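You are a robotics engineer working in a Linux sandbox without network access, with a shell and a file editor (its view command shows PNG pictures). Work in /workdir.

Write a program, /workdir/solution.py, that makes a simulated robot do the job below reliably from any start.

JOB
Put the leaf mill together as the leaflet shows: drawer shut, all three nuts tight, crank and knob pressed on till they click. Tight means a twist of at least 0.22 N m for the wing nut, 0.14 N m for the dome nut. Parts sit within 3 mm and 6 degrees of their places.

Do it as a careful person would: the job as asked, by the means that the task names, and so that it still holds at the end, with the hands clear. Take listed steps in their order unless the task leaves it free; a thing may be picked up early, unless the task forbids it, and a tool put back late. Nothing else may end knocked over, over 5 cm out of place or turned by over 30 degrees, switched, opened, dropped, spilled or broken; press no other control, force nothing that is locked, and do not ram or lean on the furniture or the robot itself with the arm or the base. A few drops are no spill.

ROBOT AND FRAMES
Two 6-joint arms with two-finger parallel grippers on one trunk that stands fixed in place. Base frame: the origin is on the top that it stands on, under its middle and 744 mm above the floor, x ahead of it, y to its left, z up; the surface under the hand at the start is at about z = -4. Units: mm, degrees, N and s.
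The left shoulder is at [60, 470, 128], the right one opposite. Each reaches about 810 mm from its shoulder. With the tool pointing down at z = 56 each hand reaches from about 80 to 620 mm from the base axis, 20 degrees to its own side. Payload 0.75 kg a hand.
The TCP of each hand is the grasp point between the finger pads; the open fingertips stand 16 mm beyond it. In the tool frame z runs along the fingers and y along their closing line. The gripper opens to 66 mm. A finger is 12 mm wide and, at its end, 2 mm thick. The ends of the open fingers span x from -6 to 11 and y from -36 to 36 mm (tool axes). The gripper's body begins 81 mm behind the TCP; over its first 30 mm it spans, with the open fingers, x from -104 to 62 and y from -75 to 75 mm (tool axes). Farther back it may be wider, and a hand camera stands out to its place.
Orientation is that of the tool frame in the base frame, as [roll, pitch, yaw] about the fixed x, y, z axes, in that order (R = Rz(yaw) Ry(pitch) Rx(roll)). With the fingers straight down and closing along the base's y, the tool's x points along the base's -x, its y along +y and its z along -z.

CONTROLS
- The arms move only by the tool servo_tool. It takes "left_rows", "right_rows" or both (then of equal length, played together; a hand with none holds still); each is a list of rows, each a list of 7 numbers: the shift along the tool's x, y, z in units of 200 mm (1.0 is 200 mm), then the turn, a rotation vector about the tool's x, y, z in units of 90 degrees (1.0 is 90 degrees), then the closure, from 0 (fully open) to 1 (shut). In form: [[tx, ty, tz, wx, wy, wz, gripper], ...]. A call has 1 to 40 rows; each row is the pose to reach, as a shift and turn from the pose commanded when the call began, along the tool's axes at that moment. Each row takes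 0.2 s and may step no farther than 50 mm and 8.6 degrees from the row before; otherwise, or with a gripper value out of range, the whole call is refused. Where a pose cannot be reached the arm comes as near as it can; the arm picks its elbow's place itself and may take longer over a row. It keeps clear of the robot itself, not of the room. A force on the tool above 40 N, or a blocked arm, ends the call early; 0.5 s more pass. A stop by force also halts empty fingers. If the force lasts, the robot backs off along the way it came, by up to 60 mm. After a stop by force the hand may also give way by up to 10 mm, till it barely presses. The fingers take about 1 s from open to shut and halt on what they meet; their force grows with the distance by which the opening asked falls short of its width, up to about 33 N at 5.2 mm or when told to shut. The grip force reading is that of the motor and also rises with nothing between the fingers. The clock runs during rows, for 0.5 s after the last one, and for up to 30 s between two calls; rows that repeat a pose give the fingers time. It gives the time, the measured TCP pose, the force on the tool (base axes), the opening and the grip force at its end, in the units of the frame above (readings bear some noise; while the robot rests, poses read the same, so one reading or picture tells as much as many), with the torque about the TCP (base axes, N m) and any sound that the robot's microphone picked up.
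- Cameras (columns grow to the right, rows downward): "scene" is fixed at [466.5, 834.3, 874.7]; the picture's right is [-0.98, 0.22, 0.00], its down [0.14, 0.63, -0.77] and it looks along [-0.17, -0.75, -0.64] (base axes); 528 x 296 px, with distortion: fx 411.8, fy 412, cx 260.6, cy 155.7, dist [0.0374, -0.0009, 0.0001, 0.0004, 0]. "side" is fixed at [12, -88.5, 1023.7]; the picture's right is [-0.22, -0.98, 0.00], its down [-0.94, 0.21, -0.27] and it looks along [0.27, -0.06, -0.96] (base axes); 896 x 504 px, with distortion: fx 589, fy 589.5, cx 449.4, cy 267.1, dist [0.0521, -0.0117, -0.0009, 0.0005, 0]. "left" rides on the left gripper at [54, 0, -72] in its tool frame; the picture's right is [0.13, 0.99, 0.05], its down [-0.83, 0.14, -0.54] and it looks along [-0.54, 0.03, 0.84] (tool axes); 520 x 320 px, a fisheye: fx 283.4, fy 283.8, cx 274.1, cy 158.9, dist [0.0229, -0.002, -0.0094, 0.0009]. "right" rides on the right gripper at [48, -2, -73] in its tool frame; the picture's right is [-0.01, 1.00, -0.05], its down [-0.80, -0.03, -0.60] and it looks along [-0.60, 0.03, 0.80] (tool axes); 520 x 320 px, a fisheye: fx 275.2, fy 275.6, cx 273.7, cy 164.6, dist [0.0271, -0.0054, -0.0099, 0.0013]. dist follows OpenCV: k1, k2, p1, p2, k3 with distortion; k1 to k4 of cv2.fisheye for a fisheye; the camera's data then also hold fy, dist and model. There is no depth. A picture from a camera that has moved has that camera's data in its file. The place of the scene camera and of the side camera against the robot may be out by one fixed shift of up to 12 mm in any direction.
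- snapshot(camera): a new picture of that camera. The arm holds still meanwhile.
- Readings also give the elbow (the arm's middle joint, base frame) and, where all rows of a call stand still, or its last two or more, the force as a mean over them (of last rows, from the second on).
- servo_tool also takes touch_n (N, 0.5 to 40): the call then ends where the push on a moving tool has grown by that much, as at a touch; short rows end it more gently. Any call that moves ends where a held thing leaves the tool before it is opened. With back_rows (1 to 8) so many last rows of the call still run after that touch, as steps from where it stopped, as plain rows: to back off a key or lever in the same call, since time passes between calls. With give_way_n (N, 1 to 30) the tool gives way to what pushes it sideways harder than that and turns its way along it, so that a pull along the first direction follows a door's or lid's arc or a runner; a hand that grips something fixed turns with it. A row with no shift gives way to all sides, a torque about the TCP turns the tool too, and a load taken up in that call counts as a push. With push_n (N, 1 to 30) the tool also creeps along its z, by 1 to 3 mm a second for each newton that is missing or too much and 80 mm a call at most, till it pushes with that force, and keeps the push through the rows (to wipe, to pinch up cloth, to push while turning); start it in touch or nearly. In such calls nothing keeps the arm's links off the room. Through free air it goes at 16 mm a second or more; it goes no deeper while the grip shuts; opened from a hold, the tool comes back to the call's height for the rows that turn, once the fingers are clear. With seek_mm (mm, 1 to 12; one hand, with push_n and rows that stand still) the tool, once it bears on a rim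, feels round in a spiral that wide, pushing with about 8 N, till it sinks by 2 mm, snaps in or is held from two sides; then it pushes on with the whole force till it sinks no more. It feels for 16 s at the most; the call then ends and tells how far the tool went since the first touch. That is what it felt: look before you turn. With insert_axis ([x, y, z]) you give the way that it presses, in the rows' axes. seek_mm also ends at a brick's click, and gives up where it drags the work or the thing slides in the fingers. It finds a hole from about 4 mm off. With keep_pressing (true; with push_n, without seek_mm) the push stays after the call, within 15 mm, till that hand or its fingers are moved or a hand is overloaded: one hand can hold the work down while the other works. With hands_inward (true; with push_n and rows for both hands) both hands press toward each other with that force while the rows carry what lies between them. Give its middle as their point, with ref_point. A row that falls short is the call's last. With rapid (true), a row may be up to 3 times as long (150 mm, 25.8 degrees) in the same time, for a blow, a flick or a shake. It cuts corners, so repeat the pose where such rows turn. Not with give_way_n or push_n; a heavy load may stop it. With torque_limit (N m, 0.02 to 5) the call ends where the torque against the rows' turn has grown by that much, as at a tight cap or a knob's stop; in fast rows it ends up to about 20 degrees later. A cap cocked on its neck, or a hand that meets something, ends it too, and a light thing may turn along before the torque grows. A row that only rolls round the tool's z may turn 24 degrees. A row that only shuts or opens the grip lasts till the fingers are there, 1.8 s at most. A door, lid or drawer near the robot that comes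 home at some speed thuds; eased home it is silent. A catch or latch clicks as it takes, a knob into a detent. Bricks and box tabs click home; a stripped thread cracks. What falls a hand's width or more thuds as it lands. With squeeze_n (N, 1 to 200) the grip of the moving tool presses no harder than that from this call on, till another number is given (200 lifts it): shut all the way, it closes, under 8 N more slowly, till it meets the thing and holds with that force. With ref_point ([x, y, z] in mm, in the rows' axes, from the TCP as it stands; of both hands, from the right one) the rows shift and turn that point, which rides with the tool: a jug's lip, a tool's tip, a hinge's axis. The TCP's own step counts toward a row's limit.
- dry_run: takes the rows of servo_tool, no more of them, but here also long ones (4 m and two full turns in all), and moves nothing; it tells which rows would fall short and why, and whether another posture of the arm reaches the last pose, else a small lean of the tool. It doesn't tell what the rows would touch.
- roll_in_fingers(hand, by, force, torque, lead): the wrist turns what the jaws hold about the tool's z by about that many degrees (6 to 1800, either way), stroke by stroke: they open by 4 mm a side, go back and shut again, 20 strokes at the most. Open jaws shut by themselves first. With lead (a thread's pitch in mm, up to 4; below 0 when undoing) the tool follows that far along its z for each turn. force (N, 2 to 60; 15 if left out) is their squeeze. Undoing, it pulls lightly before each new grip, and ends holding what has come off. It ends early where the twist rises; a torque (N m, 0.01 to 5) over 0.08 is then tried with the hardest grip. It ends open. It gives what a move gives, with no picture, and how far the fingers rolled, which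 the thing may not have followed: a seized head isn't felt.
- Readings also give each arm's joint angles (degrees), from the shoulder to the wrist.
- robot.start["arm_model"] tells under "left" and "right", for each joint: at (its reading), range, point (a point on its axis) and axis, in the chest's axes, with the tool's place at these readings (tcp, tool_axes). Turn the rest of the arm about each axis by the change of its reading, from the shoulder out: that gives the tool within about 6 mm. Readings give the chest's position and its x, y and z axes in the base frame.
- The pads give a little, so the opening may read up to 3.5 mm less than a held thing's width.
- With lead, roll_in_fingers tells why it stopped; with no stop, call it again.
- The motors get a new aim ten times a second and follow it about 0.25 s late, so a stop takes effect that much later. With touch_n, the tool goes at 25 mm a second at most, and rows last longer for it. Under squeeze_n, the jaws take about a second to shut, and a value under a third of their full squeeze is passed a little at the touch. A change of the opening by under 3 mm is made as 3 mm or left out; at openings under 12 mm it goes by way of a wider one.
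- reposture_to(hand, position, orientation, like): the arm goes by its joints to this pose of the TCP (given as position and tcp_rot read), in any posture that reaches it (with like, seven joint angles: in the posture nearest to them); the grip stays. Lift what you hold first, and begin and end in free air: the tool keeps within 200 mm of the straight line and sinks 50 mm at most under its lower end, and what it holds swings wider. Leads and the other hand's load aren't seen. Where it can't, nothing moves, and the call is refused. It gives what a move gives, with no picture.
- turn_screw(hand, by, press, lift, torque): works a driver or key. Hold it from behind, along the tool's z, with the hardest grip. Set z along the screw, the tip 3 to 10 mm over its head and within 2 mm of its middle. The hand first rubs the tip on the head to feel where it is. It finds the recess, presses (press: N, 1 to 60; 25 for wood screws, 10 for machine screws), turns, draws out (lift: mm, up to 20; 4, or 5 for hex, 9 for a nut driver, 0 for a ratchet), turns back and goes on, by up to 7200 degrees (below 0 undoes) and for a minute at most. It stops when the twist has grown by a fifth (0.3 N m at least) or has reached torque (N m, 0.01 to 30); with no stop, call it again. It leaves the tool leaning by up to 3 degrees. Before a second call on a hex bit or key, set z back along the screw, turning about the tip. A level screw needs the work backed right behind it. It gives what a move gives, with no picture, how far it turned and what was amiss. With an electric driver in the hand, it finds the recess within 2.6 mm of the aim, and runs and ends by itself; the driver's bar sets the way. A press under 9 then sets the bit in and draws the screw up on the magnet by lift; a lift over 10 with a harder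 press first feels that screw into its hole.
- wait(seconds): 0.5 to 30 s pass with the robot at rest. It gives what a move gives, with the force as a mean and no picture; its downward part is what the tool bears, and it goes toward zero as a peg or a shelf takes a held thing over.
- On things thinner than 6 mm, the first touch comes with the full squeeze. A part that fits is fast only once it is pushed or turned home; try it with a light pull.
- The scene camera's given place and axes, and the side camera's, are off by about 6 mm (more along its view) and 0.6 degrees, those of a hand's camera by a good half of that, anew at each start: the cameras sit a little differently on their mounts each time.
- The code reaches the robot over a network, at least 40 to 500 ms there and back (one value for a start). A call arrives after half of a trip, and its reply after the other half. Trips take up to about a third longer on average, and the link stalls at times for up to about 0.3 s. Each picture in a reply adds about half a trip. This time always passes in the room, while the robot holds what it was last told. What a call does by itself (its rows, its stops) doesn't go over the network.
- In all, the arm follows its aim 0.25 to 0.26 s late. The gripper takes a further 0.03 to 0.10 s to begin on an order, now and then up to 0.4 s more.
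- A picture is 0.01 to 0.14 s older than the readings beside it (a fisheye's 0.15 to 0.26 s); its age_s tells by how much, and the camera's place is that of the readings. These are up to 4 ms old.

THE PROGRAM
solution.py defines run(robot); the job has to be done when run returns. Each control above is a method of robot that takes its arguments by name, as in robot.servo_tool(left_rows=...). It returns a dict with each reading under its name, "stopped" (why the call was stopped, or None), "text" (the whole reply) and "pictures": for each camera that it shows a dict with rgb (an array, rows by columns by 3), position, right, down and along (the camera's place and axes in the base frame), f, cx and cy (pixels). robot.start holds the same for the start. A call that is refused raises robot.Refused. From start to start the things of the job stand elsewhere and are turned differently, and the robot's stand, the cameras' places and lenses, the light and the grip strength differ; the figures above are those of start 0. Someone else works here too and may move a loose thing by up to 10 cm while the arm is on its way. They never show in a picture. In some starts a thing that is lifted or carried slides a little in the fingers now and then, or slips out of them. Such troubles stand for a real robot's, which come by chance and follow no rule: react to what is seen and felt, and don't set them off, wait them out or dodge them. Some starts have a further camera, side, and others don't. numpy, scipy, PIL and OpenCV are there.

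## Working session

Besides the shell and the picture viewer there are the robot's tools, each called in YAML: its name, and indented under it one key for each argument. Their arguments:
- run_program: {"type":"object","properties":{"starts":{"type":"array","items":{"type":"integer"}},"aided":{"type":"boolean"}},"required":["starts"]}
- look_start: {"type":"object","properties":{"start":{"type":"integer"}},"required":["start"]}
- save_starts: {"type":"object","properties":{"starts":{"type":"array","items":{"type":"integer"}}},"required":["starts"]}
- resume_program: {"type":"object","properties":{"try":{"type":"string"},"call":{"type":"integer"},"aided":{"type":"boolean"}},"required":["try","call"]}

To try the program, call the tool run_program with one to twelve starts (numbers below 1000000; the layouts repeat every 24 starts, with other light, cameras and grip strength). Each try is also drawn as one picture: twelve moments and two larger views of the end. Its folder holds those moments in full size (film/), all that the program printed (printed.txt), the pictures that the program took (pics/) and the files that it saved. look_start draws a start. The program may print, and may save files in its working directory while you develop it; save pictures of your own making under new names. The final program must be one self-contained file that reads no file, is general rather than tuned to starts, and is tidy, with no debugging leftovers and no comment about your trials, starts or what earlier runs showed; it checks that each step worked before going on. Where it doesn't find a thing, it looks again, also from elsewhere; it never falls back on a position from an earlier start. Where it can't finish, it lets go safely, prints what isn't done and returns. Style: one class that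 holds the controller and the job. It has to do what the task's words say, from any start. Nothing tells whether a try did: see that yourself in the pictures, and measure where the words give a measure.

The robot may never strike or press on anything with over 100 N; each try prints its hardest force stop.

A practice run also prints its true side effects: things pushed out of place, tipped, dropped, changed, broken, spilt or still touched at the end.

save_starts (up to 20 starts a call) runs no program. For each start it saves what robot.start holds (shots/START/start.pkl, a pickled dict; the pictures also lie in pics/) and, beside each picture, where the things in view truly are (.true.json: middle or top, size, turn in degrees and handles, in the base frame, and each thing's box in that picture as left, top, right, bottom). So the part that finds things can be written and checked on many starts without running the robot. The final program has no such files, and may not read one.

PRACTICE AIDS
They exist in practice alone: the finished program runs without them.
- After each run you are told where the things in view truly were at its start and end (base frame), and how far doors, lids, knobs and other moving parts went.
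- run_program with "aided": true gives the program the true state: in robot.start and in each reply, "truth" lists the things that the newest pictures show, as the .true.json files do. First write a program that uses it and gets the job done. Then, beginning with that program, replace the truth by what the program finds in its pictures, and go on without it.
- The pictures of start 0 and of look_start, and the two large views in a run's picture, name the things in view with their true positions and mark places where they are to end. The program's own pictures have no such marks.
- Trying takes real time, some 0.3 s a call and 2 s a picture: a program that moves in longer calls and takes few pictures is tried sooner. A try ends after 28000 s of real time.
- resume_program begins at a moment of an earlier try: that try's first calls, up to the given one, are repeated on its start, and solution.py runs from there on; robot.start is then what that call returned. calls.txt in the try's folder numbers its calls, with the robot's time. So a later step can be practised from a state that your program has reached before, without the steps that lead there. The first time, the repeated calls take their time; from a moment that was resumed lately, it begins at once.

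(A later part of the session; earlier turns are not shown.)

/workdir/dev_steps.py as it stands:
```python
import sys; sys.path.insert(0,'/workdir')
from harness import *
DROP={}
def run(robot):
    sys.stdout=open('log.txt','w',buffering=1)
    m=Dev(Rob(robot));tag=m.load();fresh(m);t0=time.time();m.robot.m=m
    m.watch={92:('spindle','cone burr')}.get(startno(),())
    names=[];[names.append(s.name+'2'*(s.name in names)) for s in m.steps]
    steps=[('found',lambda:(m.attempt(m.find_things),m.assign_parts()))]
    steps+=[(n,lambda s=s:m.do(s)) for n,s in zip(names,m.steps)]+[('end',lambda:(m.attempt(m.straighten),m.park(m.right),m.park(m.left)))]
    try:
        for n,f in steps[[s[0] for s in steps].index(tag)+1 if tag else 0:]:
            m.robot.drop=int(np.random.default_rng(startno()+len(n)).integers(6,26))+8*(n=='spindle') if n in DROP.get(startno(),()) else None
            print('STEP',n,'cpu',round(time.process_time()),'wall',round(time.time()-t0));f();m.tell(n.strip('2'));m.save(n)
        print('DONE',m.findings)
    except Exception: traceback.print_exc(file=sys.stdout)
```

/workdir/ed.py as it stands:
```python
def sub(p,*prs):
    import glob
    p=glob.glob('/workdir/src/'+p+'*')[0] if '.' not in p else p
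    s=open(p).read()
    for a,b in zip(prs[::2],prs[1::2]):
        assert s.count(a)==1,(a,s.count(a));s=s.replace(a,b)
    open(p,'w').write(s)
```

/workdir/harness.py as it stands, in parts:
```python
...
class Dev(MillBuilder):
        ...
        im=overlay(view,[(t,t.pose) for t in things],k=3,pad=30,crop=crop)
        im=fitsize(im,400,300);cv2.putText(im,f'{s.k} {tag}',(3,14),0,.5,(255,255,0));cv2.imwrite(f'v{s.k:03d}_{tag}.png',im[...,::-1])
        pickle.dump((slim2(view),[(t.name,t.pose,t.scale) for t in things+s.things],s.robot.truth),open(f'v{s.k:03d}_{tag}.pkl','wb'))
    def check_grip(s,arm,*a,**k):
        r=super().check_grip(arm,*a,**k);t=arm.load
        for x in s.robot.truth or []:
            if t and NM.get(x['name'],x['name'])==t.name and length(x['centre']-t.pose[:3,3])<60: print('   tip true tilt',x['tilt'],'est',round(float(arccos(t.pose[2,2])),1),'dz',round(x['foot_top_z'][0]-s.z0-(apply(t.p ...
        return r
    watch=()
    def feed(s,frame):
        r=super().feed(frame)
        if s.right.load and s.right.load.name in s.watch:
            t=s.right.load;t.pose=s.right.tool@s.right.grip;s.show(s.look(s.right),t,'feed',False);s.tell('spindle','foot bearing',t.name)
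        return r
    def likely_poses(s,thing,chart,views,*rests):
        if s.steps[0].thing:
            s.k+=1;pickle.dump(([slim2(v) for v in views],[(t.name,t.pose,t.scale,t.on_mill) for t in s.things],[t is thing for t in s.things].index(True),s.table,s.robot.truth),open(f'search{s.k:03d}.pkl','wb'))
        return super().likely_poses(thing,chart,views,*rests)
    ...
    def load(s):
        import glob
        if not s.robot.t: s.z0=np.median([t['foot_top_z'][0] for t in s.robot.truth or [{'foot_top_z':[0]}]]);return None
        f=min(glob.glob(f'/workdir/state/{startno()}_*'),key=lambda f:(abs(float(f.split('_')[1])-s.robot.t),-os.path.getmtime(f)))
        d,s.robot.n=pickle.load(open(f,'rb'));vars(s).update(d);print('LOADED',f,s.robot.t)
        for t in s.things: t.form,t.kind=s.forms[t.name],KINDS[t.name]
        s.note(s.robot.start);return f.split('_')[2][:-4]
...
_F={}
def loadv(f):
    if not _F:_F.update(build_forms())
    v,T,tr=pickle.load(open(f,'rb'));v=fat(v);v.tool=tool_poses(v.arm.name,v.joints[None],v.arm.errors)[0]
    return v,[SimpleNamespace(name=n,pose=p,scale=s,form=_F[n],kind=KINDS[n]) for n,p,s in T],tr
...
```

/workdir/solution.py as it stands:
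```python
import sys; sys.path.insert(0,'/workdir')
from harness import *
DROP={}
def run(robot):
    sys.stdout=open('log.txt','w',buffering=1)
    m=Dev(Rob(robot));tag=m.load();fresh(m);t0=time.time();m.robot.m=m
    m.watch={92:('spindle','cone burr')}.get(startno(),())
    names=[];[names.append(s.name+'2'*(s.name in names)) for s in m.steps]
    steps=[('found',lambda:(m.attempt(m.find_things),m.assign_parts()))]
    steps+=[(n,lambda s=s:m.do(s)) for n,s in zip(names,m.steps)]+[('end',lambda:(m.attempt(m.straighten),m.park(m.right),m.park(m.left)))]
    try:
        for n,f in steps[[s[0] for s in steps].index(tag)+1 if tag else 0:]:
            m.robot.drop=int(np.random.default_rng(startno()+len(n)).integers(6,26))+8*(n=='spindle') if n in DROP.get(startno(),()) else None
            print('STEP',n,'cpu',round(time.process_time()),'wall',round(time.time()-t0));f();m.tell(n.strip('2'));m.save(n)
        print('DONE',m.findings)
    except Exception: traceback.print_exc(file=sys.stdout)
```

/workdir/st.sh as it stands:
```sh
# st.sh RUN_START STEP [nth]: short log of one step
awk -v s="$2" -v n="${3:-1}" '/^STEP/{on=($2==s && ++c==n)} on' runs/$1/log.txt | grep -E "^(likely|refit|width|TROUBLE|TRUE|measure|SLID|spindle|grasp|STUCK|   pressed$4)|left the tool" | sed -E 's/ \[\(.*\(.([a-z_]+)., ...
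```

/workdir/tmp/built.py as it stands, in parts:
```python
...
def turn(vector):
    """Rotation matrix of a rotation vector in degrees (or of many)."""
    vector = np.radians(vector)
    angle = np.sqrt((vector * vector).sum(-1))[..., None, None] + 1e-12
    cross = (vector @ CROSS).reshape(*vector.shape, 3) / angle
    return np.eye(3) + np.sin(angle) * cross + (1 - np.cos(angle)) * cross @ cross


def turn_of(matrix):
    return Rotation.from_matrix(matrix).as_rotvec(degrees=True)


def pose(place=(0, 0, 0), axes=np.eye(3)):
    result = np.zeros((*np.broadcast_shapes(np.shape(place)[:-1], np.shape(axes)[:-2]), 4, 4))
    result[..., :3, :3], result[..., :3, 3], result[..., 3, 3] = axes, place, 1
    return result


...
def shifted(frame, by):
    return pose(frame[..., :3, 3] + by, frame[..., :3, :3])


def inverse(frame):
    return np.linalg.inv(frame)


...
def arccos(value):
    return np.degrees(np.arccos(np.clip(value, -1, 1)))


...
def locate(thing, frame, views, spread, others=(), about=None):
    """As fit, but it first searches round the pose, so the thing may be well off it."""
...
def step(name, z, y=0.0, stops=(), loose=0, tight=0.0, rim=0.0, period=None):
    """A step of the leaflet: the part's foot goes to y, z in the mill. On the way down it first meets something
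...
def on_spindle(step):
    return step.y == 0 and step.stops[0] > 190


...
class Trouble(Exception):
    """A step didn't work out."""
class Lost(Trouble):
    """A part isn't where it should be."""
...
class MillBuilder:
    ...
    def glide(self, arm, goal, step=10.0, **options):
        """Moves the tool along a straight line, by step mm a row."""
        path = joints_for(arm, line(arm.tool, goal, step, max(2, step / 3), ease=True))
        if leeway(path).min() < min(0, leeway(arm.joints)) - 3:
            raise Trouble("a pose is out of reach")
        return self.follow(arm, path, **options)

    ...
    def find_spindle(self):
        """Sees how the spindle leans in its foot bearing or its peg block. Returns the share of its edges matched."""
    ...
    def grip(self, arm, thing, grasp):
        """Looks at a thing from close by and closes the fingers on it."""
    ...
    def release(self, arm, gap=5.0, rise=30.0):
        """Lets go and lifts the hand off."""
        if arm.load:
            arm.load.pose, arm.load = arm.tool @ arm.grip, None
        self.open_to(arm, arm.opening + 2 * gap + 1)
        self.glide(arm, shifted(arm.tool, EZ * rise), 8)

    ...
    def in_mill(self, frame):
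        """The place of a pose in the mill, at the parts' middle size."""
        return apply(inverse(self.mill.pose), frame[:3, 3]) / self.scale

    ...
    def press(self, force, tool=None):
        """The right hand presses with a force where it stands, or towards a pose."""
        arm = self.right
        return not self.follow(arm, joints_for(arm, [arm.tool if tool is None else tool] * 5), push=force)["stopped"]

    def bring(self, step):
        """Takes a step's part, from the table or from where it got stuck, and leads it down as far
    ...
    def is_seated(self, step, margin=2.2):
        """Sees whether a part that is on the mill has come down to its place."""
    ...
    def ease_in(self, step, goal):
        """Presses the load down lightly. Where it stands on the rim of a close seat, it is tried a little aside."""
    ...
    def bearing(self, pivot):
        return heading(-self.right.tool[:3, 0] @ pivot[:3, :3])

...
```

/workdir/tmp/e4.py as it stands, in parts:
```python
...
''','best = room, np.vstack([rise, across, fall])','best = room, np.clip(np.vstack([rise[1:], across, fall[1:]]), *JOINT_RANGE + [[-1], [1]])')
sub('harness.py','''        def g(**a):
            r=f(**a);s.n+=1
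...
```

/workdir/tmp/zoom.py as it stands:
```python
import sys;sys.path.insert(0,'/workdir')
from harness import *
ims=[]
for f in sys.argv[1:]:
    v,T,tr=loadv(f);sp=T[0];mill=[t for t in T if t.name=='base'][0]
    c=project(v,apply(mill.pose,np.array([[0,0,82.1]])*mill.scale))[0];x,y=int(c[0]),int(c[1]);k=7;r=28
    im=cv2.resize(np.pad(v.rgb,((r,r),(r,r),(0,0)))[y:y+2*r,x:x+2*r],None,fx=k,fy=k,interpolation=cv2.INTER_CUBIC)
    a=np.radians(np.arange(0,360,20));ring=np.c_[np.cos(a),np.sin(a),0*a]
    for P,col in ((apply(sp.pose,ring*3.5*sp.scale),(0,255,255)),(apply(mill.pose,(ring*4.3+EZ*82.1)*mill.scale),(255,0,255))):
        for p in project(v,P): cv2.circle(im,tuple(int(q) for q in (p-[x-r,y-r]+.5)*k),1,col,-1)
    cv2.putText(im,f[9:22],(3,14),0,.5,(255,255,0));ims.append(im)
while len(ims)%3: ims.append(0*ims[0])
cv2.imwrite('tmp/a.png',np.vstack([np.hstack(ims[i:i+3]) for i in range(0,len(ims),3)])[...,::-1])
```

```bash
cd /workdir && cat > tmp/sw.py <<'E'
import sys;sys.path.insert(0,'/workdir')
from harness import *
import glob
D={}
for f in sorted(glob.glob('runs/0[45]*/v0[0-4]*_held.pkl')):
    v,T,tr=pickle.load(open(f,'rb'))
    if T[0][0]=='spindle': D.setdefault(f.split('/')[1],[]).append(f)
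pickle.dump(D,open('tmp/sw.pkl','wb'))
for d,fs in D.items():
    out=[]
    for f in fs[-3:]:
        v,T,tr=loadv(f);t=T[0];pads=v.tool@pose(PAD-4*EZ)
        fr,q=locate(t,t.pose,[v],[0.7,0.4,0.7,0.3,1.5,0],about=pads)
        e=(inverse(v.tool)@fr-inverse(v.tool)@t.pose)
        top=e@np.r_[0,0,145*t.scale,1]
        out.append(f'foot {e[0,3]:5.1f} top {top[0]:5.1f} z {top[2]:5.1f} q {q:.2f}')
    print(d[:3],d[-2:],round(float(arccos(-(inverse(v.tool)@t.pose)[2,2]))),' | '.join(out))
E
python tmp/sw.py
```

```text
044 50 1 foot  -4.8 top   2.0 z  -0.1 q 0.43 | foot  -0.2 top  -0.7 z   0.1 q 0.41
044 52 45 foot   0.1 top  -0.8 z   0.1 q 0.38 | foot  -0.3 top   0.2 z   0.5 q 0.29 | foot  -0.2 top   0.3 z   0.4 q 0.26
044 53 0 foot  -2.9 top   1.1 z  -0.0 q 0.39 | foot   1.9 top  -1.4 z   0.1 q 0.49
044 54 44 foot  -0.7 top   0.7 z   0.2 q 0.50 | foot   0.3 top   1.0 z   0.8 q 0.26 | foot  -0.4 top   0.3 z   0.3 q 0.31
045 55 0 foot  -0.7 top   0.6 z  -0.1 q 0.51 | foot  -0.2 top   0.1 z   0.0 q 0.51
045 56 0 foot  -1.4 top   0.9 z  -0.1 q 0.33 | foot  -0.5 top   0.0 z  -0.0 q 0.48
045 57 0 foot  -1.1 top   0.5 z   0.1 q 0.46 | foot  -0.0 top   0.1 z   0.5 q 0.49
045 58 0 foot  -0.3 top   0.1 z  -0.3 q 0.39 | foot   0.1 top  -0.2 z   0.1 q 0.38 | foot   0.3 top   0.7 z   0.6 q 0.36
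045 59 0 foot  -1.5 top   0.4 z   0.2 q 0.53 | foot  -0.0 top   0.3 z   0.3 q 0.47 | foot   0.1 top   0.1 z   0.5 q 0.48
045 60 0 foot  -5.7 top   3.6 z   1.1 q 0.45 | foot  -0.4 top   0.1 z   0.4 q 0.46 | foot   0.3 top  -0.7 z  -0.5 q 0.35
045 61 0 foot  -2.0 top   0.7 z  -0.1 q 0.53 | foot  -0.3 top   0.4 z  -0.1 q 0.60 | foot  -0.4 top   0.1 z  -0.0 q 0.44
045 62 0 foot  -1.1 top   0.4 z  -0.0 q 0.35 | foot  -0.5 top  -0.7 z   0.2 q 0.38 | foot   0.4 top  -0.3 z  -0.1 q 0.35
046 63 0 foot  -1.9 top   0.8 z  -0.1 q 0.49 | foot  -0.5 top   0.4 z  -0.0 q 0.43 | foot   2.1 top  -1.1 z  -0.1 q 0.34
046 64 0 foot  -5.3 top   2.8 z   0.1 q 0.51 | foot   0.0 top  -0.0 z   0.1 q 0.49 | foot  -6.5 top   3.4 z   0.1 q 0.40
046 79 0 foot  -1.0 top   0.4 z  -0.0 q 0.51 | foot  -0.2 top  -0.0 z   0.3 q 0.57
046 80 45 foot   0.7 top  -0.3 z  -0.3 q 0.53 | foot  -0.0 top  -0.2 z  -0.2 q 0.53 | foot   0.7 top  -0.7 z  -0.8 q 0.70
046 81 45 foot  -0.4 top   0.7 z   0.8 q 0.54 | foot   0.9 top  -2.4 z  -2.4 q 0.49 | foot  -2.2 top   1.5 z   1.8 q 0.51
046 82 0 foot  -0.9 top   0.0 z  -0.3 q 0.43 | foot   0.5 top  -0.4 z  -0.0 q 0.39 | foot   0.8 top  -0.4 z   0.1 q 0.31
046 85 0 foot  -3.4 top   1.3 z  -0.1 q 0.34 | foot  -0.5 top   0.6 z   0.1 q 0.36 | foot   1.4 top  -1.0 z  -0.1 q 0.29
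046 86 0 foot  -2.2 top   0.6 z  -0.2 q 0.44 | foot  -0.0 top  -0.7 z  -0.1 q 0.39 | foot   0.3 top   0.0 z  -0.1 q 0.39
050 90 0 foot  -4.0 top   1.9 z   0.1 q 0.49 | foot  -0.7 top   0.3 z   0.1 q 0.51 | foot  -3.4 top   1.7 z   0.1 q 0.47
050 91 0 foot  -7.0 top   3.6 z   0.4 q 0.47 | foot   0.7 top  -1.1 z   0.0 q 0.41 | foot   1.1 top  -1.3 z   0.2 q 0.39
050 92 0 foot  -2.2 top   1.0 z   0.0 q 0.43 | foot  -0.4 top   0.2 z   0.2 q 0.35 | foot   0.5 top  -0.3 z   0.3 q 0.42
050 93 0 foot  -1.8 top   0.7 z   0.1 q 0.52 | foot  -0.2 top  -0.0 z   0.1 q 0.54 | foot  -5.5 top   2.5 z   0.0 q 0.57
050 94 0 foot  -2.7 top   2.0 z   0.5 q 0.55 | foot  -5.4 top   0.8 z  -0.9 q 0.42 | foot   1.0 top  -1.1 z   0.1 q 0.43
050 95 0 foot  -0.8 top   0.6 z  -0.1 q 0.43 | foot   0.4 top  -0.0 z  -0.1 q 0.56 | foot   0.5 top  -0.2 z   0.0 q 0.45
```

```bash
cd /workdir && cp -r src tmp/src_v7 && cat ed.py && cat > tmp/e1.py <<'E'
import sys;sys.path.insert(0,'/workdir')
from ed import sub
sub('z3','''                if tries > 22:
                    return False
''','''                if tries > 22:
                    return False
                if arm.load.name == "spindle" and SPINDLE_FOOT < self.in_mill(arm.tool @ arm.grip)[2] < 79:  # tight in the bore
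                    self.press(-EZ * min(4 * tries, 22), frame @ inverse(arm.grip))
                    print("   pressed", arm.force) #D
                    continue
''')
sub('z3','''        if (on_spindle(step) or step.name == "spindle" and thing.pose[2, 2] > 0.9) and not thing.on_mill:
            if self.find_spindle() < 0.21:
                raise Trouble("the spindle isn't seen") if on_spindle(step) else Lost(thing)
        if (goal := self.bring(step)) is not None:
            self.ease_in(step, goal)
        if step.name == "spindle" and self.in_mill(arm.tool @ arm.grip)[2] < step.z - 2.2 - step.tries / 2:
            thing.on_mill, step.tries = False, step.tries + 1
            self.glide(arm, shifted(arm.tool, EZ * 40), 6)
            raise Trouble("the spindle has gone down beside its bearing")
''','''        if on_spindle(step) and not thing.on_mill and self.find_spindle() < 0.21:
            raise Trouble("the spindle isn't seen")
        if (goal := self.bring(step)) is not None:
            self.ease_in(step, goal)
''')
sub('z3','''    def fit_knob(self, step):''','''    def fit_spindle(self, step):
        """Sets the spindle in its foot bearing. The hand's height tells whether it is home."""
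        arm, spindle = self.right, step.thing
        if not spindle.on_mill and spindle.pose[2, 2] > 0.9 and self.find_spindle() < 0.21:
            raise Lost(spindle)
        if (goal := self.bring(step)) is not None:
            self.ease_in(step, goal)
        high = self.in_mill(arm.tool @ arm.grip)[2] - step.z
        if high < -2.2 - step.tries / 2:
            spindle.on_mill, step.tries = False, step.tries + 1
            self.glide(arm, shifted(arm.tool, EZ * 40), 6)
            raise Trouble("the spindle has gone down beside its bearing")
        self.press(0 * EZ)
        self.release(arm, 4, 38)
        if high > 3 + 0.4 * step.tries or not self.is_seated(step):
            raise Trouble("the spindle isn't home")

    def fit_knob(self, step):''')
sub('z3','''        actions = {"drawer": self.fit_drawer, "wing nut": self.fit_wing_nut, "dome nut": self.fit_dome_nut, "knob": self.fit_knob}
''','''        actions = {"drawer": self.fit_drawer, "spindle": self.fit_spindle, "wing nut": self.fit_wing_nut,
                   "dome nut": self.fit_dome_nut, "knob": self.fit_knob}
''')
E
python tmp/e1.py; grep SAVED runs/050_start9[24]/log.txt | grep foot; sed -i "s/^DROP={}/DROP={};LAST='spindle'/; s/m.watch=.*/m.watch=('spindle',)/; s/m.tell(n.strip('2'));m.save(n)/m.tell(n.strip('2'));m.save(n)\n            if n==LAST: break/" dev_steps.py; cp dev_steps.py solution.py; python -c "import harness"
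```

```text
def sub(p,*prs):
    import glob
    p=glob.glob('/workdir/src/'+p+'*')[0] if '.' not in p else p
    s=open(p).read()
    for a,b in zip(prs[::2],prs[1::2]):
        assert s.count(a)==1,(a,s.count(a));s=s.replace(a,b)
    open(p,'w').write(s)
runs/050_start92/log.txt:SAVED foot bearing call 245 609.1
runs/050_start94/log.txt:SAVED foot bearing call 276 628.6
```

resume_program:
  try: "050_start94"
  call: 276
  aided: true

```text
start 94: the program ran to its end; ended at 704 s after 38 calls; force stops 0; side effects: none; picture: runs/051_start94/film.png
truly, at the start (base frame, mm): powder drawer middle [163.0, -4.0, 18.0], turned -85.0 degrees; foot bearing middle [355.0, -438.0, 8.0], turned -112.0 degrees; spindle middle [518.0, -326.0, 71.0], turned 149.0 degrees; cone burr middle [256.0, -318.0, 9.0], turned -113.0 degrees; ring burr middle [171.0, -350.0, 10.0], turned -45.0 degrees; spacer middle [192.0, 225.0, 10.0], turned -58.0 degrees; spacer middle [119.0, 209.0, 10.0], turned -46.0 degrees; clamp plate middle [417.0, -123.0, 13.0], turned 82.0 degrees; copper hopper middle [419.0, 48.0, 24.0], turned -86.0 degrees; bearing bar middle [376.0, -286.0, 4.0], turned -114.0 degrees; flanged bush middle [244.0, -191.0, 4.0], turned -96.0 degrees; nylon collar middle [178.0, -212.0, 2.0], turned -79.0 degrees; wing nut middle [288.0, 110.0, 7.0], turned -88.0 degrees; wing nut middle [443.0, 159.0, 7.0], turned -107.0 degrees; crank middle [442.0, -308.0, 12.0], turned -73.0 degrees; dome nut middle [283.0, -381.0, 6.0], turned -135.0 degrees
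truly, at the end (base frame, mm): powder drawer middle [301.0, -78.0, 30.0], turned -91.0 degrees; foot bearing middle [320.0, -79.0, 65.0], turned -66.0 degrees; spindle middle [319.0, -80.0, 128.0], turned -109.0 degrees; cone burr middle [256.0, -318.0, 9.0], turned -113.0 degrees; ring burr middle [171.0, -350.0, 10.0], turned -45.0 degrees; spacer middle [192.0, 225.0, 10.0], turned -58.0 degrees; spacer middle [119.0, 209.0, 10.0], turned -46.0 degrees; clamp plate middle [417.0, -123.0, 13.0], turned 82.0 degrees; copper hopper middle [419.0, 48.0, 24.0], turned -86.0 degrees; bearing bar middle [376.0, -286.0, 4.0], turned -114.0 degrees; flanged bush middle [244.0, -191.0, 4.0], turned -96.0 degrees; nylon collar middle [178.0, -212.0, 2.0], turned -79.0 degrees; wing nut middle [288.0, 110.0, 7.0], turned -88.0 degrees; wing nut middle [443.0, 159.0, 7.0], turned -107.0 degrees; crank middle [442.0, -308.0, 12.0], turned -73.0 degrees; dome nut middle [283.0, -381.0, 6.0], turned -135.0 degrees
```

```bash
cd /workdir; bash st.sh 051_start94 spindle 1 '|   off|grip' | grep -v "^grasp\|TRUE foot" | cut -c1-70; python tmp/zoom.py $(ls runs/051_start94/v*_held.pkl | tail -1) $(ls runs/051_start94/v*_feed.pkl | head -5)
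```

```text
spindle 0.4 tip [-1.97 5.3 ] moved [-1.97 5.3 ]
TRUE spindle [518, -326, 71] 149 2 [0, 141] mill z [ 3.1 148.56]
refit peg block 0.47 [ 1.15 -1.1 0 ]
width spindle 6.5 6.8
grip spindle 0.38 0.39 0 1.9 [ 0 0.39 -0 ] [-0.01 0 -0 ]
grip spindle 0.31 0.3 -0 2.2 [-0 0.19 0 ] [ 0.06 -0 -0 ]
grip spindle 0.31 0.29 -0 2.1 [ 0 -0.3 -0 ] [-0.02 0 0 ]
 off [0.7 0.8 1 ] z 79.0
TRUE spindle [320, -79, 143] -109 1 [73, 214] mill z [ 78.41 223.88]
 off [ 0.4 0.3 -1.7] z 71.2
TRUE spindle [320, -80, 136] -109 0 [65, 206] mill z [ 70.15 215.62]
 off [-0.1 0.4 -1.2] z 66.7
TRUE spindle [319, -79, 131] -109 0 [61, 201] mill z [ 66.03 210.46]
 off [0 0.1 0.6] z 63.0
TRUE spindle [320, -80, 128] -108 0 [57, 198] mill z [ 61.9 207.37]
 pressed 5 [0.7 1 0.6]
spindle 0.45 tip [-0.17 -0.2 ] moved [0.33 0.52]
      2 TRUE spindle [319, -80, 128] -109 0 [57, 198] mill z [ 61.9 20
```

resume_program:
  try: "050_start92"
  call: 245
  aided: true

```text
refused: try: one of 048_start91, 048_start88, 048_start90, 048_start89, 048_start87, 049_start86, 050_start94, 050_start90, 050_start93, 050_start91, 050_start95, 051_start94
```

```bash
cd /workdir && python - <<'E'
from ed import sub
sub('harness.py','''    watch=()
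''','''    watch=();inject=0
    def carry(s,arm,goal):
        super().carry(arm,goal)
        if s.inject: arm.grip[0,3]-=s.inject;s.inject=0
''')
E
sed -i "s/m.watch=.*/m.watch=('spindle',);m.inject=2.2/" dev_steps.py; cp dev_steps.py solution.py; cat > tmp/sp.sh <<'E'
bash st.sh $1 spindle 1 '|   off' | grep -v "^grasp\|TRUE foot" | awk '/off/{printf "\n%s", $0; next} /TRUE/{sub(/.*TRUE spindle/,""); sub(/\[[0-9]+, [0-9]+\] mill z/,""); printf " |%s", $0; next} /STUCK/{printf " S%s",$3; next} {printf "\n%s", $0}' | cut -c1-100
E
```

```text
(no output)
```

resume_program:
  try: "050_start94"
  call: 276
  aided: true

```text
start 94: the program ran to its end; ended at 937 s after 154 calls; force stops 0; side effects: none; picture: runs/052_start94/film.png
truly, at the start (base frame, mm): powder drawer middle [163.0, -4.0, 18.0], turned -85.0 degrees; foot bearing middle [355.0, -438.0, 8.0], turned -112.0 degrees; spindle middle [518.0, -326.0, 71.0], turned 149.0 degrees; cone burr middle [256.0, -318.0, 9.0], turned -113.0 degrees; ring burr middle [171.0, -350.0, 10.0], turned -45.0 degrees; spacer middle [192.0, 225.0, 10.0], turned -58.0 degrees; spacer middle [119.0, 209.0, 10.0], turned -46.0 degrees; clamp plate middle [417.0, -123.0, 13.0], turned 82.0 degrees; copper hopper middle [419.0, 48.0, 24.0], turned -86.0 degrees; bearing bar middle [376.0, -286.0, 4.0], turned -114.0 degrees; flanged bush middle [244.0, -191.0, 4.0], turned -96.0 degrees; nylon collar middle [178.0, -212.0, 2.0], turned -79.0 degrees; wing nut middle [288.0, 110.0, 7.0], turned -88.0 degrees; wing nut middle [443.0, 159.0, 7.0], turned -107.0 degrees; crank middle [442.0, -308.0, 12.0], turned -73.0 degrees; dome nut middle [283.0, -381.0, 6.0], turned -135.0 degrees
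truly, at the end (base frame, mm): powder drawer middle [301.0, -78.0, 30.0], turned -91.0 degrees; foot bearing middle [320.0, -79.0, 65.0], turned -66.0 degrees; spindle middle [538.0, -399.0, 0.0], turned -37.0 degrees; cone burr middle [256.0, -318.0, 9.0], turned -113.0 degrees; ring burr middle [171.0, -350.0, 10.0], turned -45.0 degrees; spacer middle [192.0, 225.0, 10.0], turned -58.0 degrees; spacer middle [119.0, 209.0, 10.0], turned -46.0 degrees; clamp plate middle [417.0, -123.0, 13.0], turned 82.0 degrees; copper hopper middle [419.0, 48.0, 24.0], turned -86.0 degrees; bearing bar middle [376.0, -286.0, 4.0], turned -114.0 degrees; flanged bush middle [244.0, -191.0, 4.0], turned -96.0 degrees; nylon collar middle [178.0, -212.0, 2.0], turned -79.0 degrees; wing nut middle [288.0, 110.0, 7.0], turned -88.0 degrees; wing nut middle [443.0, 159.0, 7.0], turned -107.0 degrees; crank middle [444.0, -344.0, 12.0], turned -91.0 degrees; dome nut middle [283.0, -381.0, 6.0], turned -135.0 degrees
```

```bash
cd /workdir; bash tmp/sp.sh 052_start94 | head -50
```

```text
spindle 0.4 tip [-2.4 5.45] moved [-2.4 5.45] | [518, -326, 71] 149 2  [ 3.1 148.56]
refit peg block 0.49 [ 0.97 -0.7 0 ]
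width spindle 6.5 6.8
 off [0.5 0.6 4.5] z 82.7 | [317, -81, 147] -109 1  [ 81.5 226.97] S1
 off [0.7 0.5 0.3] z 85.5 | [317, -81, 150] -109 2  [ 84.6 230.07]
 off [-0.1 0.4 4.5] z 82.6 | [317, -81, 147] -109 1  [ 81.5 226.97] S2
 off [ 0.9 -0 1.1] z 86.3 | [318, -80, 150] -109 1  [ 85.63 231.1 ]
 off [1.5 1.9 4.3] z 82.4 | [318, -80, 147] -109 3  [ 81.5 226.97] S3
 off [-0.3 0.6 0.2] z 85.2 | [317, -81, 149] -109 3  [ 84.6 230.07]
 off [0.6 0.6 4.1] z 82.2 | [317, -82, 147] -109 4  [ 81.5 226.97] S4
 off [ 0.4 0.7 -0.7] z 84.1 | [315, -81, 148] -109 4  [ 83.57 229.04]
 off [1.6 2.1 3.9] z 82.1 | [316, -80, 147] -108 5  [ 81.5 226.97] S5
 off [ 0.2 0.5 -0.1] z 84.6 | [317, -81, 149] -108 5  [ 83.57 229.04]
 off [1.7 1.5 3.6] z 81.7 | [318, -80, 147] -108 6  [ 81.5 226.97] S6
 off [ 0 0.3 -0.5] z 83.8 | [316, -83, 149] -108 7  [ 83.57 229.04]
 off [-0.4 -0.3 1.6] z 79.7 | [315, -84, 144] -108 7  [ 79.44 224.91]
 off [-1 0.1 -0.2] z 72.8 | [315, -83, 138] -108 7  [ 72.22 217.69]
 off [-0.6 -0.8 1.1] z 69.2 | [315, -83, 134] -108 7  [ 69.12 213.56]
 off [-1 -0.3 0.5] z 62.9 | [315, -83, 128] -108 8  [ 62.93 207.37]
 pressed 5 [-1.9 -2.1 -6.3]
TROUBLE the spindle has gone down beside its bearing [('fit_spindle', 1800)]
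 off [-1.2 0.6 0.3] z 37.4 | [516, -330, 103] -108 9  [ 37.14 181.58]
 off [0.4 1.4 4.4] z 32.4 | [516, -329, 98] -109 10  [ 31.98 177.45] S1
 off [-0.1 -0.3 -0.6] z 34.3 | [515, -332, 101] -109 11  [ 35.08 179.51]
 off [-0.6 0.4 3.7] z 31.6 | [515, -331, 98] -110 12  [ 31.98 176.42] S2
 off [-0.5 1 -0.5] z 33.7 | [515, -329, 100] -109 12  [ 34.05 178.48]
 off [2 2.4 2.8] z 30.7 | [517, -329, 98] -110 14  [ 31.98 175.39] S3
 off [-0.2 0 -0.2] z 33.1 | [515, -332, 100] -110 14  [ 34.05 177.45]
 off [1.6 2.1 2 ] z 29.9 | [516, -331, 97] -110 16  [ 31.98 174.36]
 off [5.2 5 8.9] z 28.7 | [518, -329, 96] -109 18  [ 31.98 172.29] S1
 off [1.9 1.1 0.7] z 32.0 | [515, -332, 100] -109 20  [ 36.11 175.39]
 off [-0.3 -0.6 -0.2] z 19.4 | [513, -334, 87] -108 22  [ 23.73 163.01]
 off [0 0.5 0.5] z 4.6 | [513, -333, 73] -108 21  [ 9.29 147.53]
spindle 0.16 tip [10.64 19.62] moved [ 9.89 17.99] | [538, -399, 0] -37 90 [-5, 5] mill z [-2.06 8.2
TROUBLE the spindle isn't where it was [('fit_spindle', 1793)]
spindle 0.15 tip [10.76 18.96] moved [ 0.12 -0.66] | [538, -399, 0] -37 90 [-5, 5] mill z [-2.06 8.2
likely spindle [ 504 -449]90 [ 334 -481]90
likely spindle [ 503 -448]90 [ 571 -358]90
refit spindle 0.73 [ 1.05 -0.55 0 ]
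      7 grasp spindle right -inf []
      6 grasp spindle left -inf []
      6 grasp spindle right -inf []
      6 grasp spindle left -inf []
      2 grasp crank right 19 (0, 14)
     12 grasp crank right -inf []
refit crank 0.68 [-0.2 0.77 0 ]
width crank 19.2 20.2
      7 grasp spindle right -inf []
      6 grasp spindle left -inf []
```

```bash
cd /workdir && cat > tmp/sw2.py <<'E'
import sys;sys.path.insert(0,'/workdir')
from harness import *
import glob,harness
def swing(v,t,sp,start=0):
    tip=SimpleNamespace(form=harness._F["spindle's tip"],scale=t.scale);pads=v.tool@pose(PAD-4*EZ)
    p0=pads@pose(axes=turn(EY*start))@inverse(pads)@t.pose
    fr,q=locate(tip,p0,[v],sp,about=pads)
    return turn_of((inverse(v.tool)@fr@inverse(t.pose)@v.tool)[:3,:3])[1],q
a=b=0
for f in sorted(glob.glob('runs/052_start94/v*_held.pkl'))[:3]+sorted(glob.glob('runs/052_start94/v*_feed.pkl'))[:26]:
    v,T,tr=loadv(f);t=T[0]
    a,q=swing(v,t,[0,.4,.1,.3,3,0],a);b,r=swing(v,t,[0,.4,1,.3,3,0],b)
    print(f[-13:-4],[x['tilt'] for x in tr if x['name']=='spindle'],f'{a:.1f} {q:.2f} | {b:.1f} {r:.2f}')
for d,fs in pickle.load(open('tmp/sw.pkl','rb')).items():
    out=[]
    for f in fs[-3:]:
        v,T,tr=loadv(f);t=T[0];out.append('%.1f/%.1f'%(swing(v,t,[0,.4,.1,.3,3,0])[0],swing(v,t,[0,.4,1,.3,3,0])[0]))
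    print(d[-2:],round(float(arccos(-(inverse(v.tool)@t.pose)[2,2]))),*out,end=' || ')
E
python tmp/sw2.py
```

```text
v016_held [2] 0.7 0.12 | 0.9 0.12
v017_held [2] 0.8 0.10 | 1.1 0.10
v018_held [1] -0.1 0.06 | 0.0 0.12
v019_feed [1] -0.8 0.09 | 0.2 0.13
v020_feed [2] -0.7 0.10 | 0.2 0.18
v021_feed [1] -0.7 0.09 | 0.1 0.18
v022_feed [1] -1.0 0.07 | -0.1 0.15
v023_feed [3] 0.5 0.14 | 0.7 0.15
v024_feed [3] 0.8 0.09 | 0.9 0.16
v025_feed [4] 1.6 0.10 | 2.5 0.12
v026_feed [4] 1.9 0.11 | 3.3 0.14
v027_feed [5] 3.0 0.12 | 3.2 0.12
v028_feed [5] 3.0 0.12 | 3.4 0.12
v029_feed [6] 4.5 0.10 | 4.2 0.10
v030_feed [7] 4.5 0.11 | 4.4 0.11
v031_feed [7] 4.5 0.10 | 4.7 0.11
v032_feed [7] 4.5 0.11 | 4.8 0.12
v033_feed [7] 4.5 0.13 | 4.7 0.14
v034_feed [8] 5.4 0.13 | 5.1 0.13
v035_feed [9] 5.5 0.15 | 5.9 0.17
v036_feed [10] 6.8 0.15 | 6.7 0.15
v037_feed [11] 8.0 0.15 | 7.7 0.15
v038_feed [12] 8.9 0.16 | 8.8 0.17
v039_feed [12] 9.1 0.18 | 10.3 0.18
v040_feed [14] 12.0 0.21 | 11.9 0.21
v041_feed [14] 12.3 0.21 | 13.5 0.20
v042_feed [16] 15.0 0.24 | 15.3 0.24
v043_feed [18] 22.4 0.16 | 20.8 0.15
v044_feed [20] 25.5 0.29 | 25.4 0.29
50 1 -0.0/-0.0 -0.0/-0.0 || 52 45 -0.0/-0.0 0.4/0.3 6.3/6.3 || 53 0 -0.0/-0.0 -0.0/-0.0 || 54 44 1.5/1.1 -1.3/-1.3 -0.0/0.0 || 55 0 -0.0/-0.0 -0.0/-0.0 || 56 0 -0.0/-0.0 -0.0/-0.0 || 57 0 -1.0/0.1 -0.7/0.2 || 58 0 0.3/-1.0 -1.6/-1.2 -1.6/-1.0 || 59 0 -0.7/0.4 -0.8/0.0 -0.8/0.4 || 60 0 -0.3/-0.2 -0.8/-3.8 1.5/0.6 || 61 0 -0.0/-0.0 -0.0/-0.0 0.0/0.0 || 62 0 0.0/0.0 0.0/0.0 0.0/0.0 || 63 0 -0.0/-0.0 -0.0/-0.0 0.0/0.0 || 64 0 0.0/0.0 0.0/0.0 0.0/0.0 || 79 0 3.3/2.6 -0.5/0.1 || 80 45 -0.5/-0.4 -0.5/-0.4 1.6/1.7 || 81 45 -0.5/-0.5 3.7/3.8 -0.3/-0.3 || 82 0 -2.3/-0.7 -1.3/-1.2 0.2/-0.9 || 85 0 -0.0/-0.0 -0.0/-0.0 0.0/0.0 || 86 0 -2.1/-0.7 1.0/-1.1 4.9/-1.0 || 90 0 -0.0/-0.0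 -0.0/-0.0 0.0/0.0 || 91 0 6.8/0.8 1.0/1.0 0.7/0.6 || 92 0 -0.7/0.2 -0.5/0.2 -0.3/-0.2 || 93 0 -0.0/-0.0 -0.0/-0.0 0.0/0.0 || 94 0 0.7/2.1 1.0/0.8 1.3/1.6 || 95 0 0.0/0.0 -0.0/-0.0 0.0/0.0 || 
```

```bash
cd /workdir && python - <<'E'
from ed import sub
sub('z3','''            merit = np.minimum(reach[usable], 12) / 4 - np.abs(low[usable, 5]) / 90 + room - cramping / 3
''','''            merit = np.minimum(reach[usable], 12) / 4 - np.abs(low[usable, 5]) / 90 + room - cramping / 3
            if thing.name == "spindle":  # a pressing hand gives way outwards, which mustn't swing it between the fingers
                merit -= 5 * np.abs(np.cos(np.radians(low[usable, 5])))
''')
E

```

```text
(no output)
```

resume_program:
  try: "050_start94"
  call: 276
  aided: true

```text
start 94: the program ran to its end; ended at 963 s after 218 calls; force stops 0; side effects: none; picture: runs/053_start94/film.png
truly, at the start (base frame, mm): powder drawer middle [163.0, -4.0, 18.0], turned -85.0 degrees; foot bearing middle [355.0, -438.0, 8.0], turned -112.0 degrees; spindle middle [518.0, -326.0, 71.0], turned 149.0 degrees; cone burr middle [256.0, -318.0, 9.0], turned -113.0 degrees; ring burr middle [171.0, -350.0, 10.0], turned -45.0 degrees; spacer middle [192.0, 225.0, 10.0], turned -58.0 degrees; spacer middle [119.0, 209.0, 10.0], turned -46.0 degrees; clamp plate middle [417.0, -123.0, 13.0], turned 82.0 degrees; copper hopper middle [419.0, 48.0, 24.0], turned -86.0 degrees; bearing bar middle [376.0, -286.0, 4.0], turned -114.0 degrees; flanged bush middle [244.0, -191.0, 4.0], turned -96.0 degrees; nylon collar middle [178.0, -212.0, 2.0], turned -79.0 degrees; wing nut middle [288.0, 110.0, 7.0], turned -88.0 degrees; wing nut middle [443.0, 159.0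, 7.0], turned -107.0 degrees; crank middle [442.0, -308.0, 12.0], turned -73.0 degrees; dome nut middle [283.0, -381.0, 6.0], turned -135.0 degrees
truly, at the end (base frame, mm): powder drawer middle [301.0, -78.0, 30.0], turned -91.0 degrees; foot bearing middle [320.0, -79.0, 65.0], turned -66.0 degrees; spindle middle [320.0, -79.0, 128.0], turned 26.0 degrees; cone burr middle [256.0, -318.0, 9.0], turned -113.0 degrees; ring burr middle [171.0, -350.0, 10.0], turned -45.0 degrees; spacer middle [192.0, 225.0, 10.0], turned -58.0 degrees; spacer middle [119.0, 209.0, 10.0], turned -46.0 degrees; clamp plate middle [417.0, -123.0, 13.0], turned 82.0 degrees; copper hopper middle [419.0, 48.0, 24.0], turned -86.0 degrees; bearing bar middle [376.0, -286.0, 4.0], turned -114.0 degrees; flanged bush middle [244.0, -191.0, 4.0], turned -96.0 degrees; nylon collar middle [178.0, -212.0, 2.0], turned -79.0 degrees; wing nut middle [288.0, 110.0, 7.0], turned -88.0 degrees; wing nut middle [443.0, 159.0, 7.0], turned -107.0 degrees; crank middle [442.0, -308.0, 12.0], turned -73.0 degrees; dome nut middle [283.0, -381.0, 6.0], turned -135.0 degrees
```

```bash
cd /workdir; bash tmp/sp.sh 053_start94 | head -44
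```

```text
spindle 0.41 tip [-2.37 5.26] moved [-2.37 5.26] | [518, -326, 71] 149 2  [ 3.1 148.56]
refit peg block 0.58 [-0.15 0.12 0 ]
width spindle 6.5 6.8
 off [0.6 1.3 4.3] z 82.5 | [322, -80, 147] 175 0  [ 81.5 226.97] S1
 off [1.4 0.6 0.8] z 85.8 | [322, -80, 150] 175 1  [ 85.63 230.07]
 off [1 1.6 4.1] z 82.3 | [322, -80, 147] 175 0  [ 81.5 226.97] S2
 off [0.8 0.5 0.7] z 85.6 | [322, -79, 150] 175 0  [ 84.6 230.07]
 off [0.9 0.3 4.2] z 82.3 | [322, -80, 147] 175 1  [ 81.5 226.97] S3
 off [-0.1 0.2 0.1] z 85.1 | [322, -81, 149] 175 1  [ 84.6 230.07]
 off [-0.2 -0 4.2] z 82.3 | [321, -82, 147] 175 1  [ 81.5 226.97] S4
 off [ 1.2 -0.1 0 ] z 84.9 | [321, -81, 149] 175 1  [ 84.6 229.04]
 off [0.6 0.3 4.1] z 82.2 | [321, -80, 147] 175 1  [ 81.5 226.97] S5
 off [0 0.4 0.6] z 85.5 | [322, -80, 150] 175 1  [ 84.6 230.07]
 off [0.8 1 4.2] z 82.3 | [323, -79, 147] 175 1  [ 81.5 226.97] S6
 off [-0.2 -0.4 -1.1] z 83.8 | [321, -82, 148] 175 1  [ 83.57 229.04]
 off [0.7 0.8 4.1] z 82.2 | [321, -81, 147] 175 1  [ 81.5 226.97] S7
 off [-0.1 1 -0.1] z 84.7 | [321, -79, 149] 175 1  [ 84.6 229.04]
 off [1.5 1 4.3] z 82.4 | [322, -79, 147] 175 1  [ 81.5 226.97] S8
 off [0.2 1.5 0.1] z 85.1 | [323, -80, 150] 175 1  [ 84.6 230.07]
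 off [0.3 0.9 3.9] z 82.0 | [323, -81, 147] 175 2  [ 81.5 226.97] S9
 off [ 0.4 -0 -1.3] z 83.3 | [320, -81, 148] 175 2  [ 83.57 228 ]
 off [0.1 1 3.9] z 82.0 | [320, -81, 147] 175 2  [ 81.5 226.97] S10
 off [-0.5 -0.1 -0.1] z 84.5 | [322, -79, 149] 175 2  [ 84.6 229.04]
 off [0.2 1.4 3.8] z 82.0 | [322, -78, 147] 175 2  [ 81.5 226.97] S11
 off [-0 -0.7 -0.8] z 83.7 | [322, -83, 149] 175 2  [ 83.57 229.04]
 off [ 0 -0.1 3.6] z 81.7 | [322, -82, 147] 176 2  [ 81.5 226.97] S12
 off [0 0.8 0.1] z 84.4 | [320, -79, 149] 176 2  [ 84.6 229.04]
 off [0.4 1.1 3.6] z 81.7 | [320, -79, 147] 175 2  [ 81.5 226.97] S13
 off [0.7 0.3 0.3] z 84.6 | [324, -81, 149] 175 2  [ 84.6 230.07]
 off [0.5 1.5 3.5] z 81.6 | [323, -80, 147] 176 2  [ 81.5 226.97] S14
 off [-1 -0.2 -0.5] z 83.7 | [320, -83, 149] 176 2  [ 83.57 229.04]
 off [0 1 3.6] z 81.7 | [320, -82, 147] 176 2  [ 81.5 226.97] S15
 off [-0 0.5 -0.4] z 83.9 | [321, -80, 149] 176 2  [ 83.57 229.04]
 off [ 0.7 -0.1 3.3] z 81.4 | [322, -81, 147] 176 3  [ 81.5 226.97] S16
 off [ 0.4 1 -0 ] z 84.0 | [323, -81, 149] 176 2  [ 84.6 229.04]
 off [0.1 0.7 3.2] z 81.3 | [322, -81, 147] 176 2  [ 81.5 226.97] S17
 off [ 0.7 -0.8 -0.5] z 83.4 | [321, -81, 148] 176 3  [ 83.57 229.04]
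 off [-0.1 0.2 3.5] z 81.6 | [320, -81, 147] 176 2  [ 81.5 226.97] S18
 off [1.4 0.2 0.7] z 84.9 | [324, -80, 150] 176 2  [ 84.6 230.07]
 off [ 1.4 -0.1 3.6] z 81.7 | [324, -80, 147] 176 2  [ 81.5 226.97] S19
 off [-0 0.6 -0.6] z 83.6 | [322, -81, 149] 176 2  [ 84.6 229.04]
 off [-0 -0.3 3.5] z 81.6 | [322, -83, 147] 176 2  [ 81.5 226.97] S20
 off [-0 -0.9 -0.5] z 83.6 | [321, -81, 149] 176 3  [ 83.57 229.04]
```

```bash
cd /workdir && bash tmp/sp.sh 053_start94 | tail -n +45 | cut -c1-90; python tmp/zoom.py $(ls runs/053_start94/v*_held.pkl | sed -n 3p) $(ls runs/053_start94/v*_feed.pkl | sed -n '1p;2p;7p;19p;25p')
```

```text
 off [0.5 1.7 3.4] z 81.5 | [321, -79, 147] 176 2  [ 81.5 226.97] S21
 off [ 0.5 0.8 -0.2] z 83.9 | [324, -81, 149] 176 3  [ 84.6 229.04]
 off [0.5 0.8 3 ] z 81.1 | [324, -81, 147] 176 3  [ 81.5 226.97] S22
 off [ 0.4 0.4 -1.3] z 82.3 | [321, -82, 148] 176 3  [ 82.54 228 ]
 off [0.7 0.1 3.1] z 81.2 | [321, -82, 147] 176 3  [ 81.5 226.97] S23
TROUBLE the spindle doesn't go on [('fit_spindle', 1796), ('bring', 1717)]
 off [ 0.1 0.7 -0.7] z 36.3 | [522, -329, 103] 176 2  [ 37.14 182.61]
 off [1.7 0.7 3.9] z 31.8 | [522, -329, 99] 177 2  [ 33.01 177.45] S1
 off [ 0.1 0.8 -0.2] z 34.2 | [521, -329, 101] 177 2  [ 35.08 180.55]
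 off [1.9 1 4 ] z 31.9 | [522, -329, 99] 178 1  [ 33.01 177.45] S2
 off [ 0.8 0.6 -0.6] z 33.9 | [521, -328, 101] 178 1  [ 35.08 179.51]
 off [ 2.9 -0.6 3.6] z 31.5 | [523, -329, 99] 179 0  [ 33.01 177.45] S3
 off [0.7 0.5 0.9] z 35.0 | [522, -329, 102] 179 1  [ 36.11 181.58]
 off [0.7 0.3 3.7] z 31.7 | [521, -329, 99] 179 0  [ 33.01 177.45] S4
 off [1.5 1.2 0 ] z 34.3 | [520, -328, 102] 179 1  [ 36.11 180.55]
 off [ 0.6 0.6 -1.8] z 26.0 | [520, -328, 94] 180 1  [ 26.82 172.29]
 off [ 0.2 -0.6 -2.8] z 16.6 | [519, -329, 84] 179 1  [ 16.51 161.98]
 off [0.4 1.5 0 ] z 4.1 | [520, -328, 72] 180 1  [ 5.16 150.63]
spindle 0.39 tip [0.25 2.03] moved [0.44 3.34] | [520, -327, 71] 179 0  [ 3.1 148.56]
refit peg block 0.53 [ 0.61 -0.04 0 ]
width spindle 6.2 6.8
 off [ 0.4 -0 1.2] z 79.2 | [320, -79, 143] 26 0  [ 78.41 222.84]
 off [-0.2 -0.1 -0.7] z 72.3 | [320, -78, 136] 26 1  [ 71.19 216.65]
 off [ 0 -0.2 -0.4] z 67.5 | [320, -79, 132] 26 0  [ 67.06 211.5 ]
 off [-0.2 -0.2 0.6] z 63.0 | [320, -78, 128] 26 0  [ 61.9 207.37]
 pressed 5 [0.7 0.6 0.6]
spindle 0.5 tip [-0.29 -0.37] moved [-0.16 0.01] | [320, -79, 128] 26 0  [ 61.9 207.37]
```

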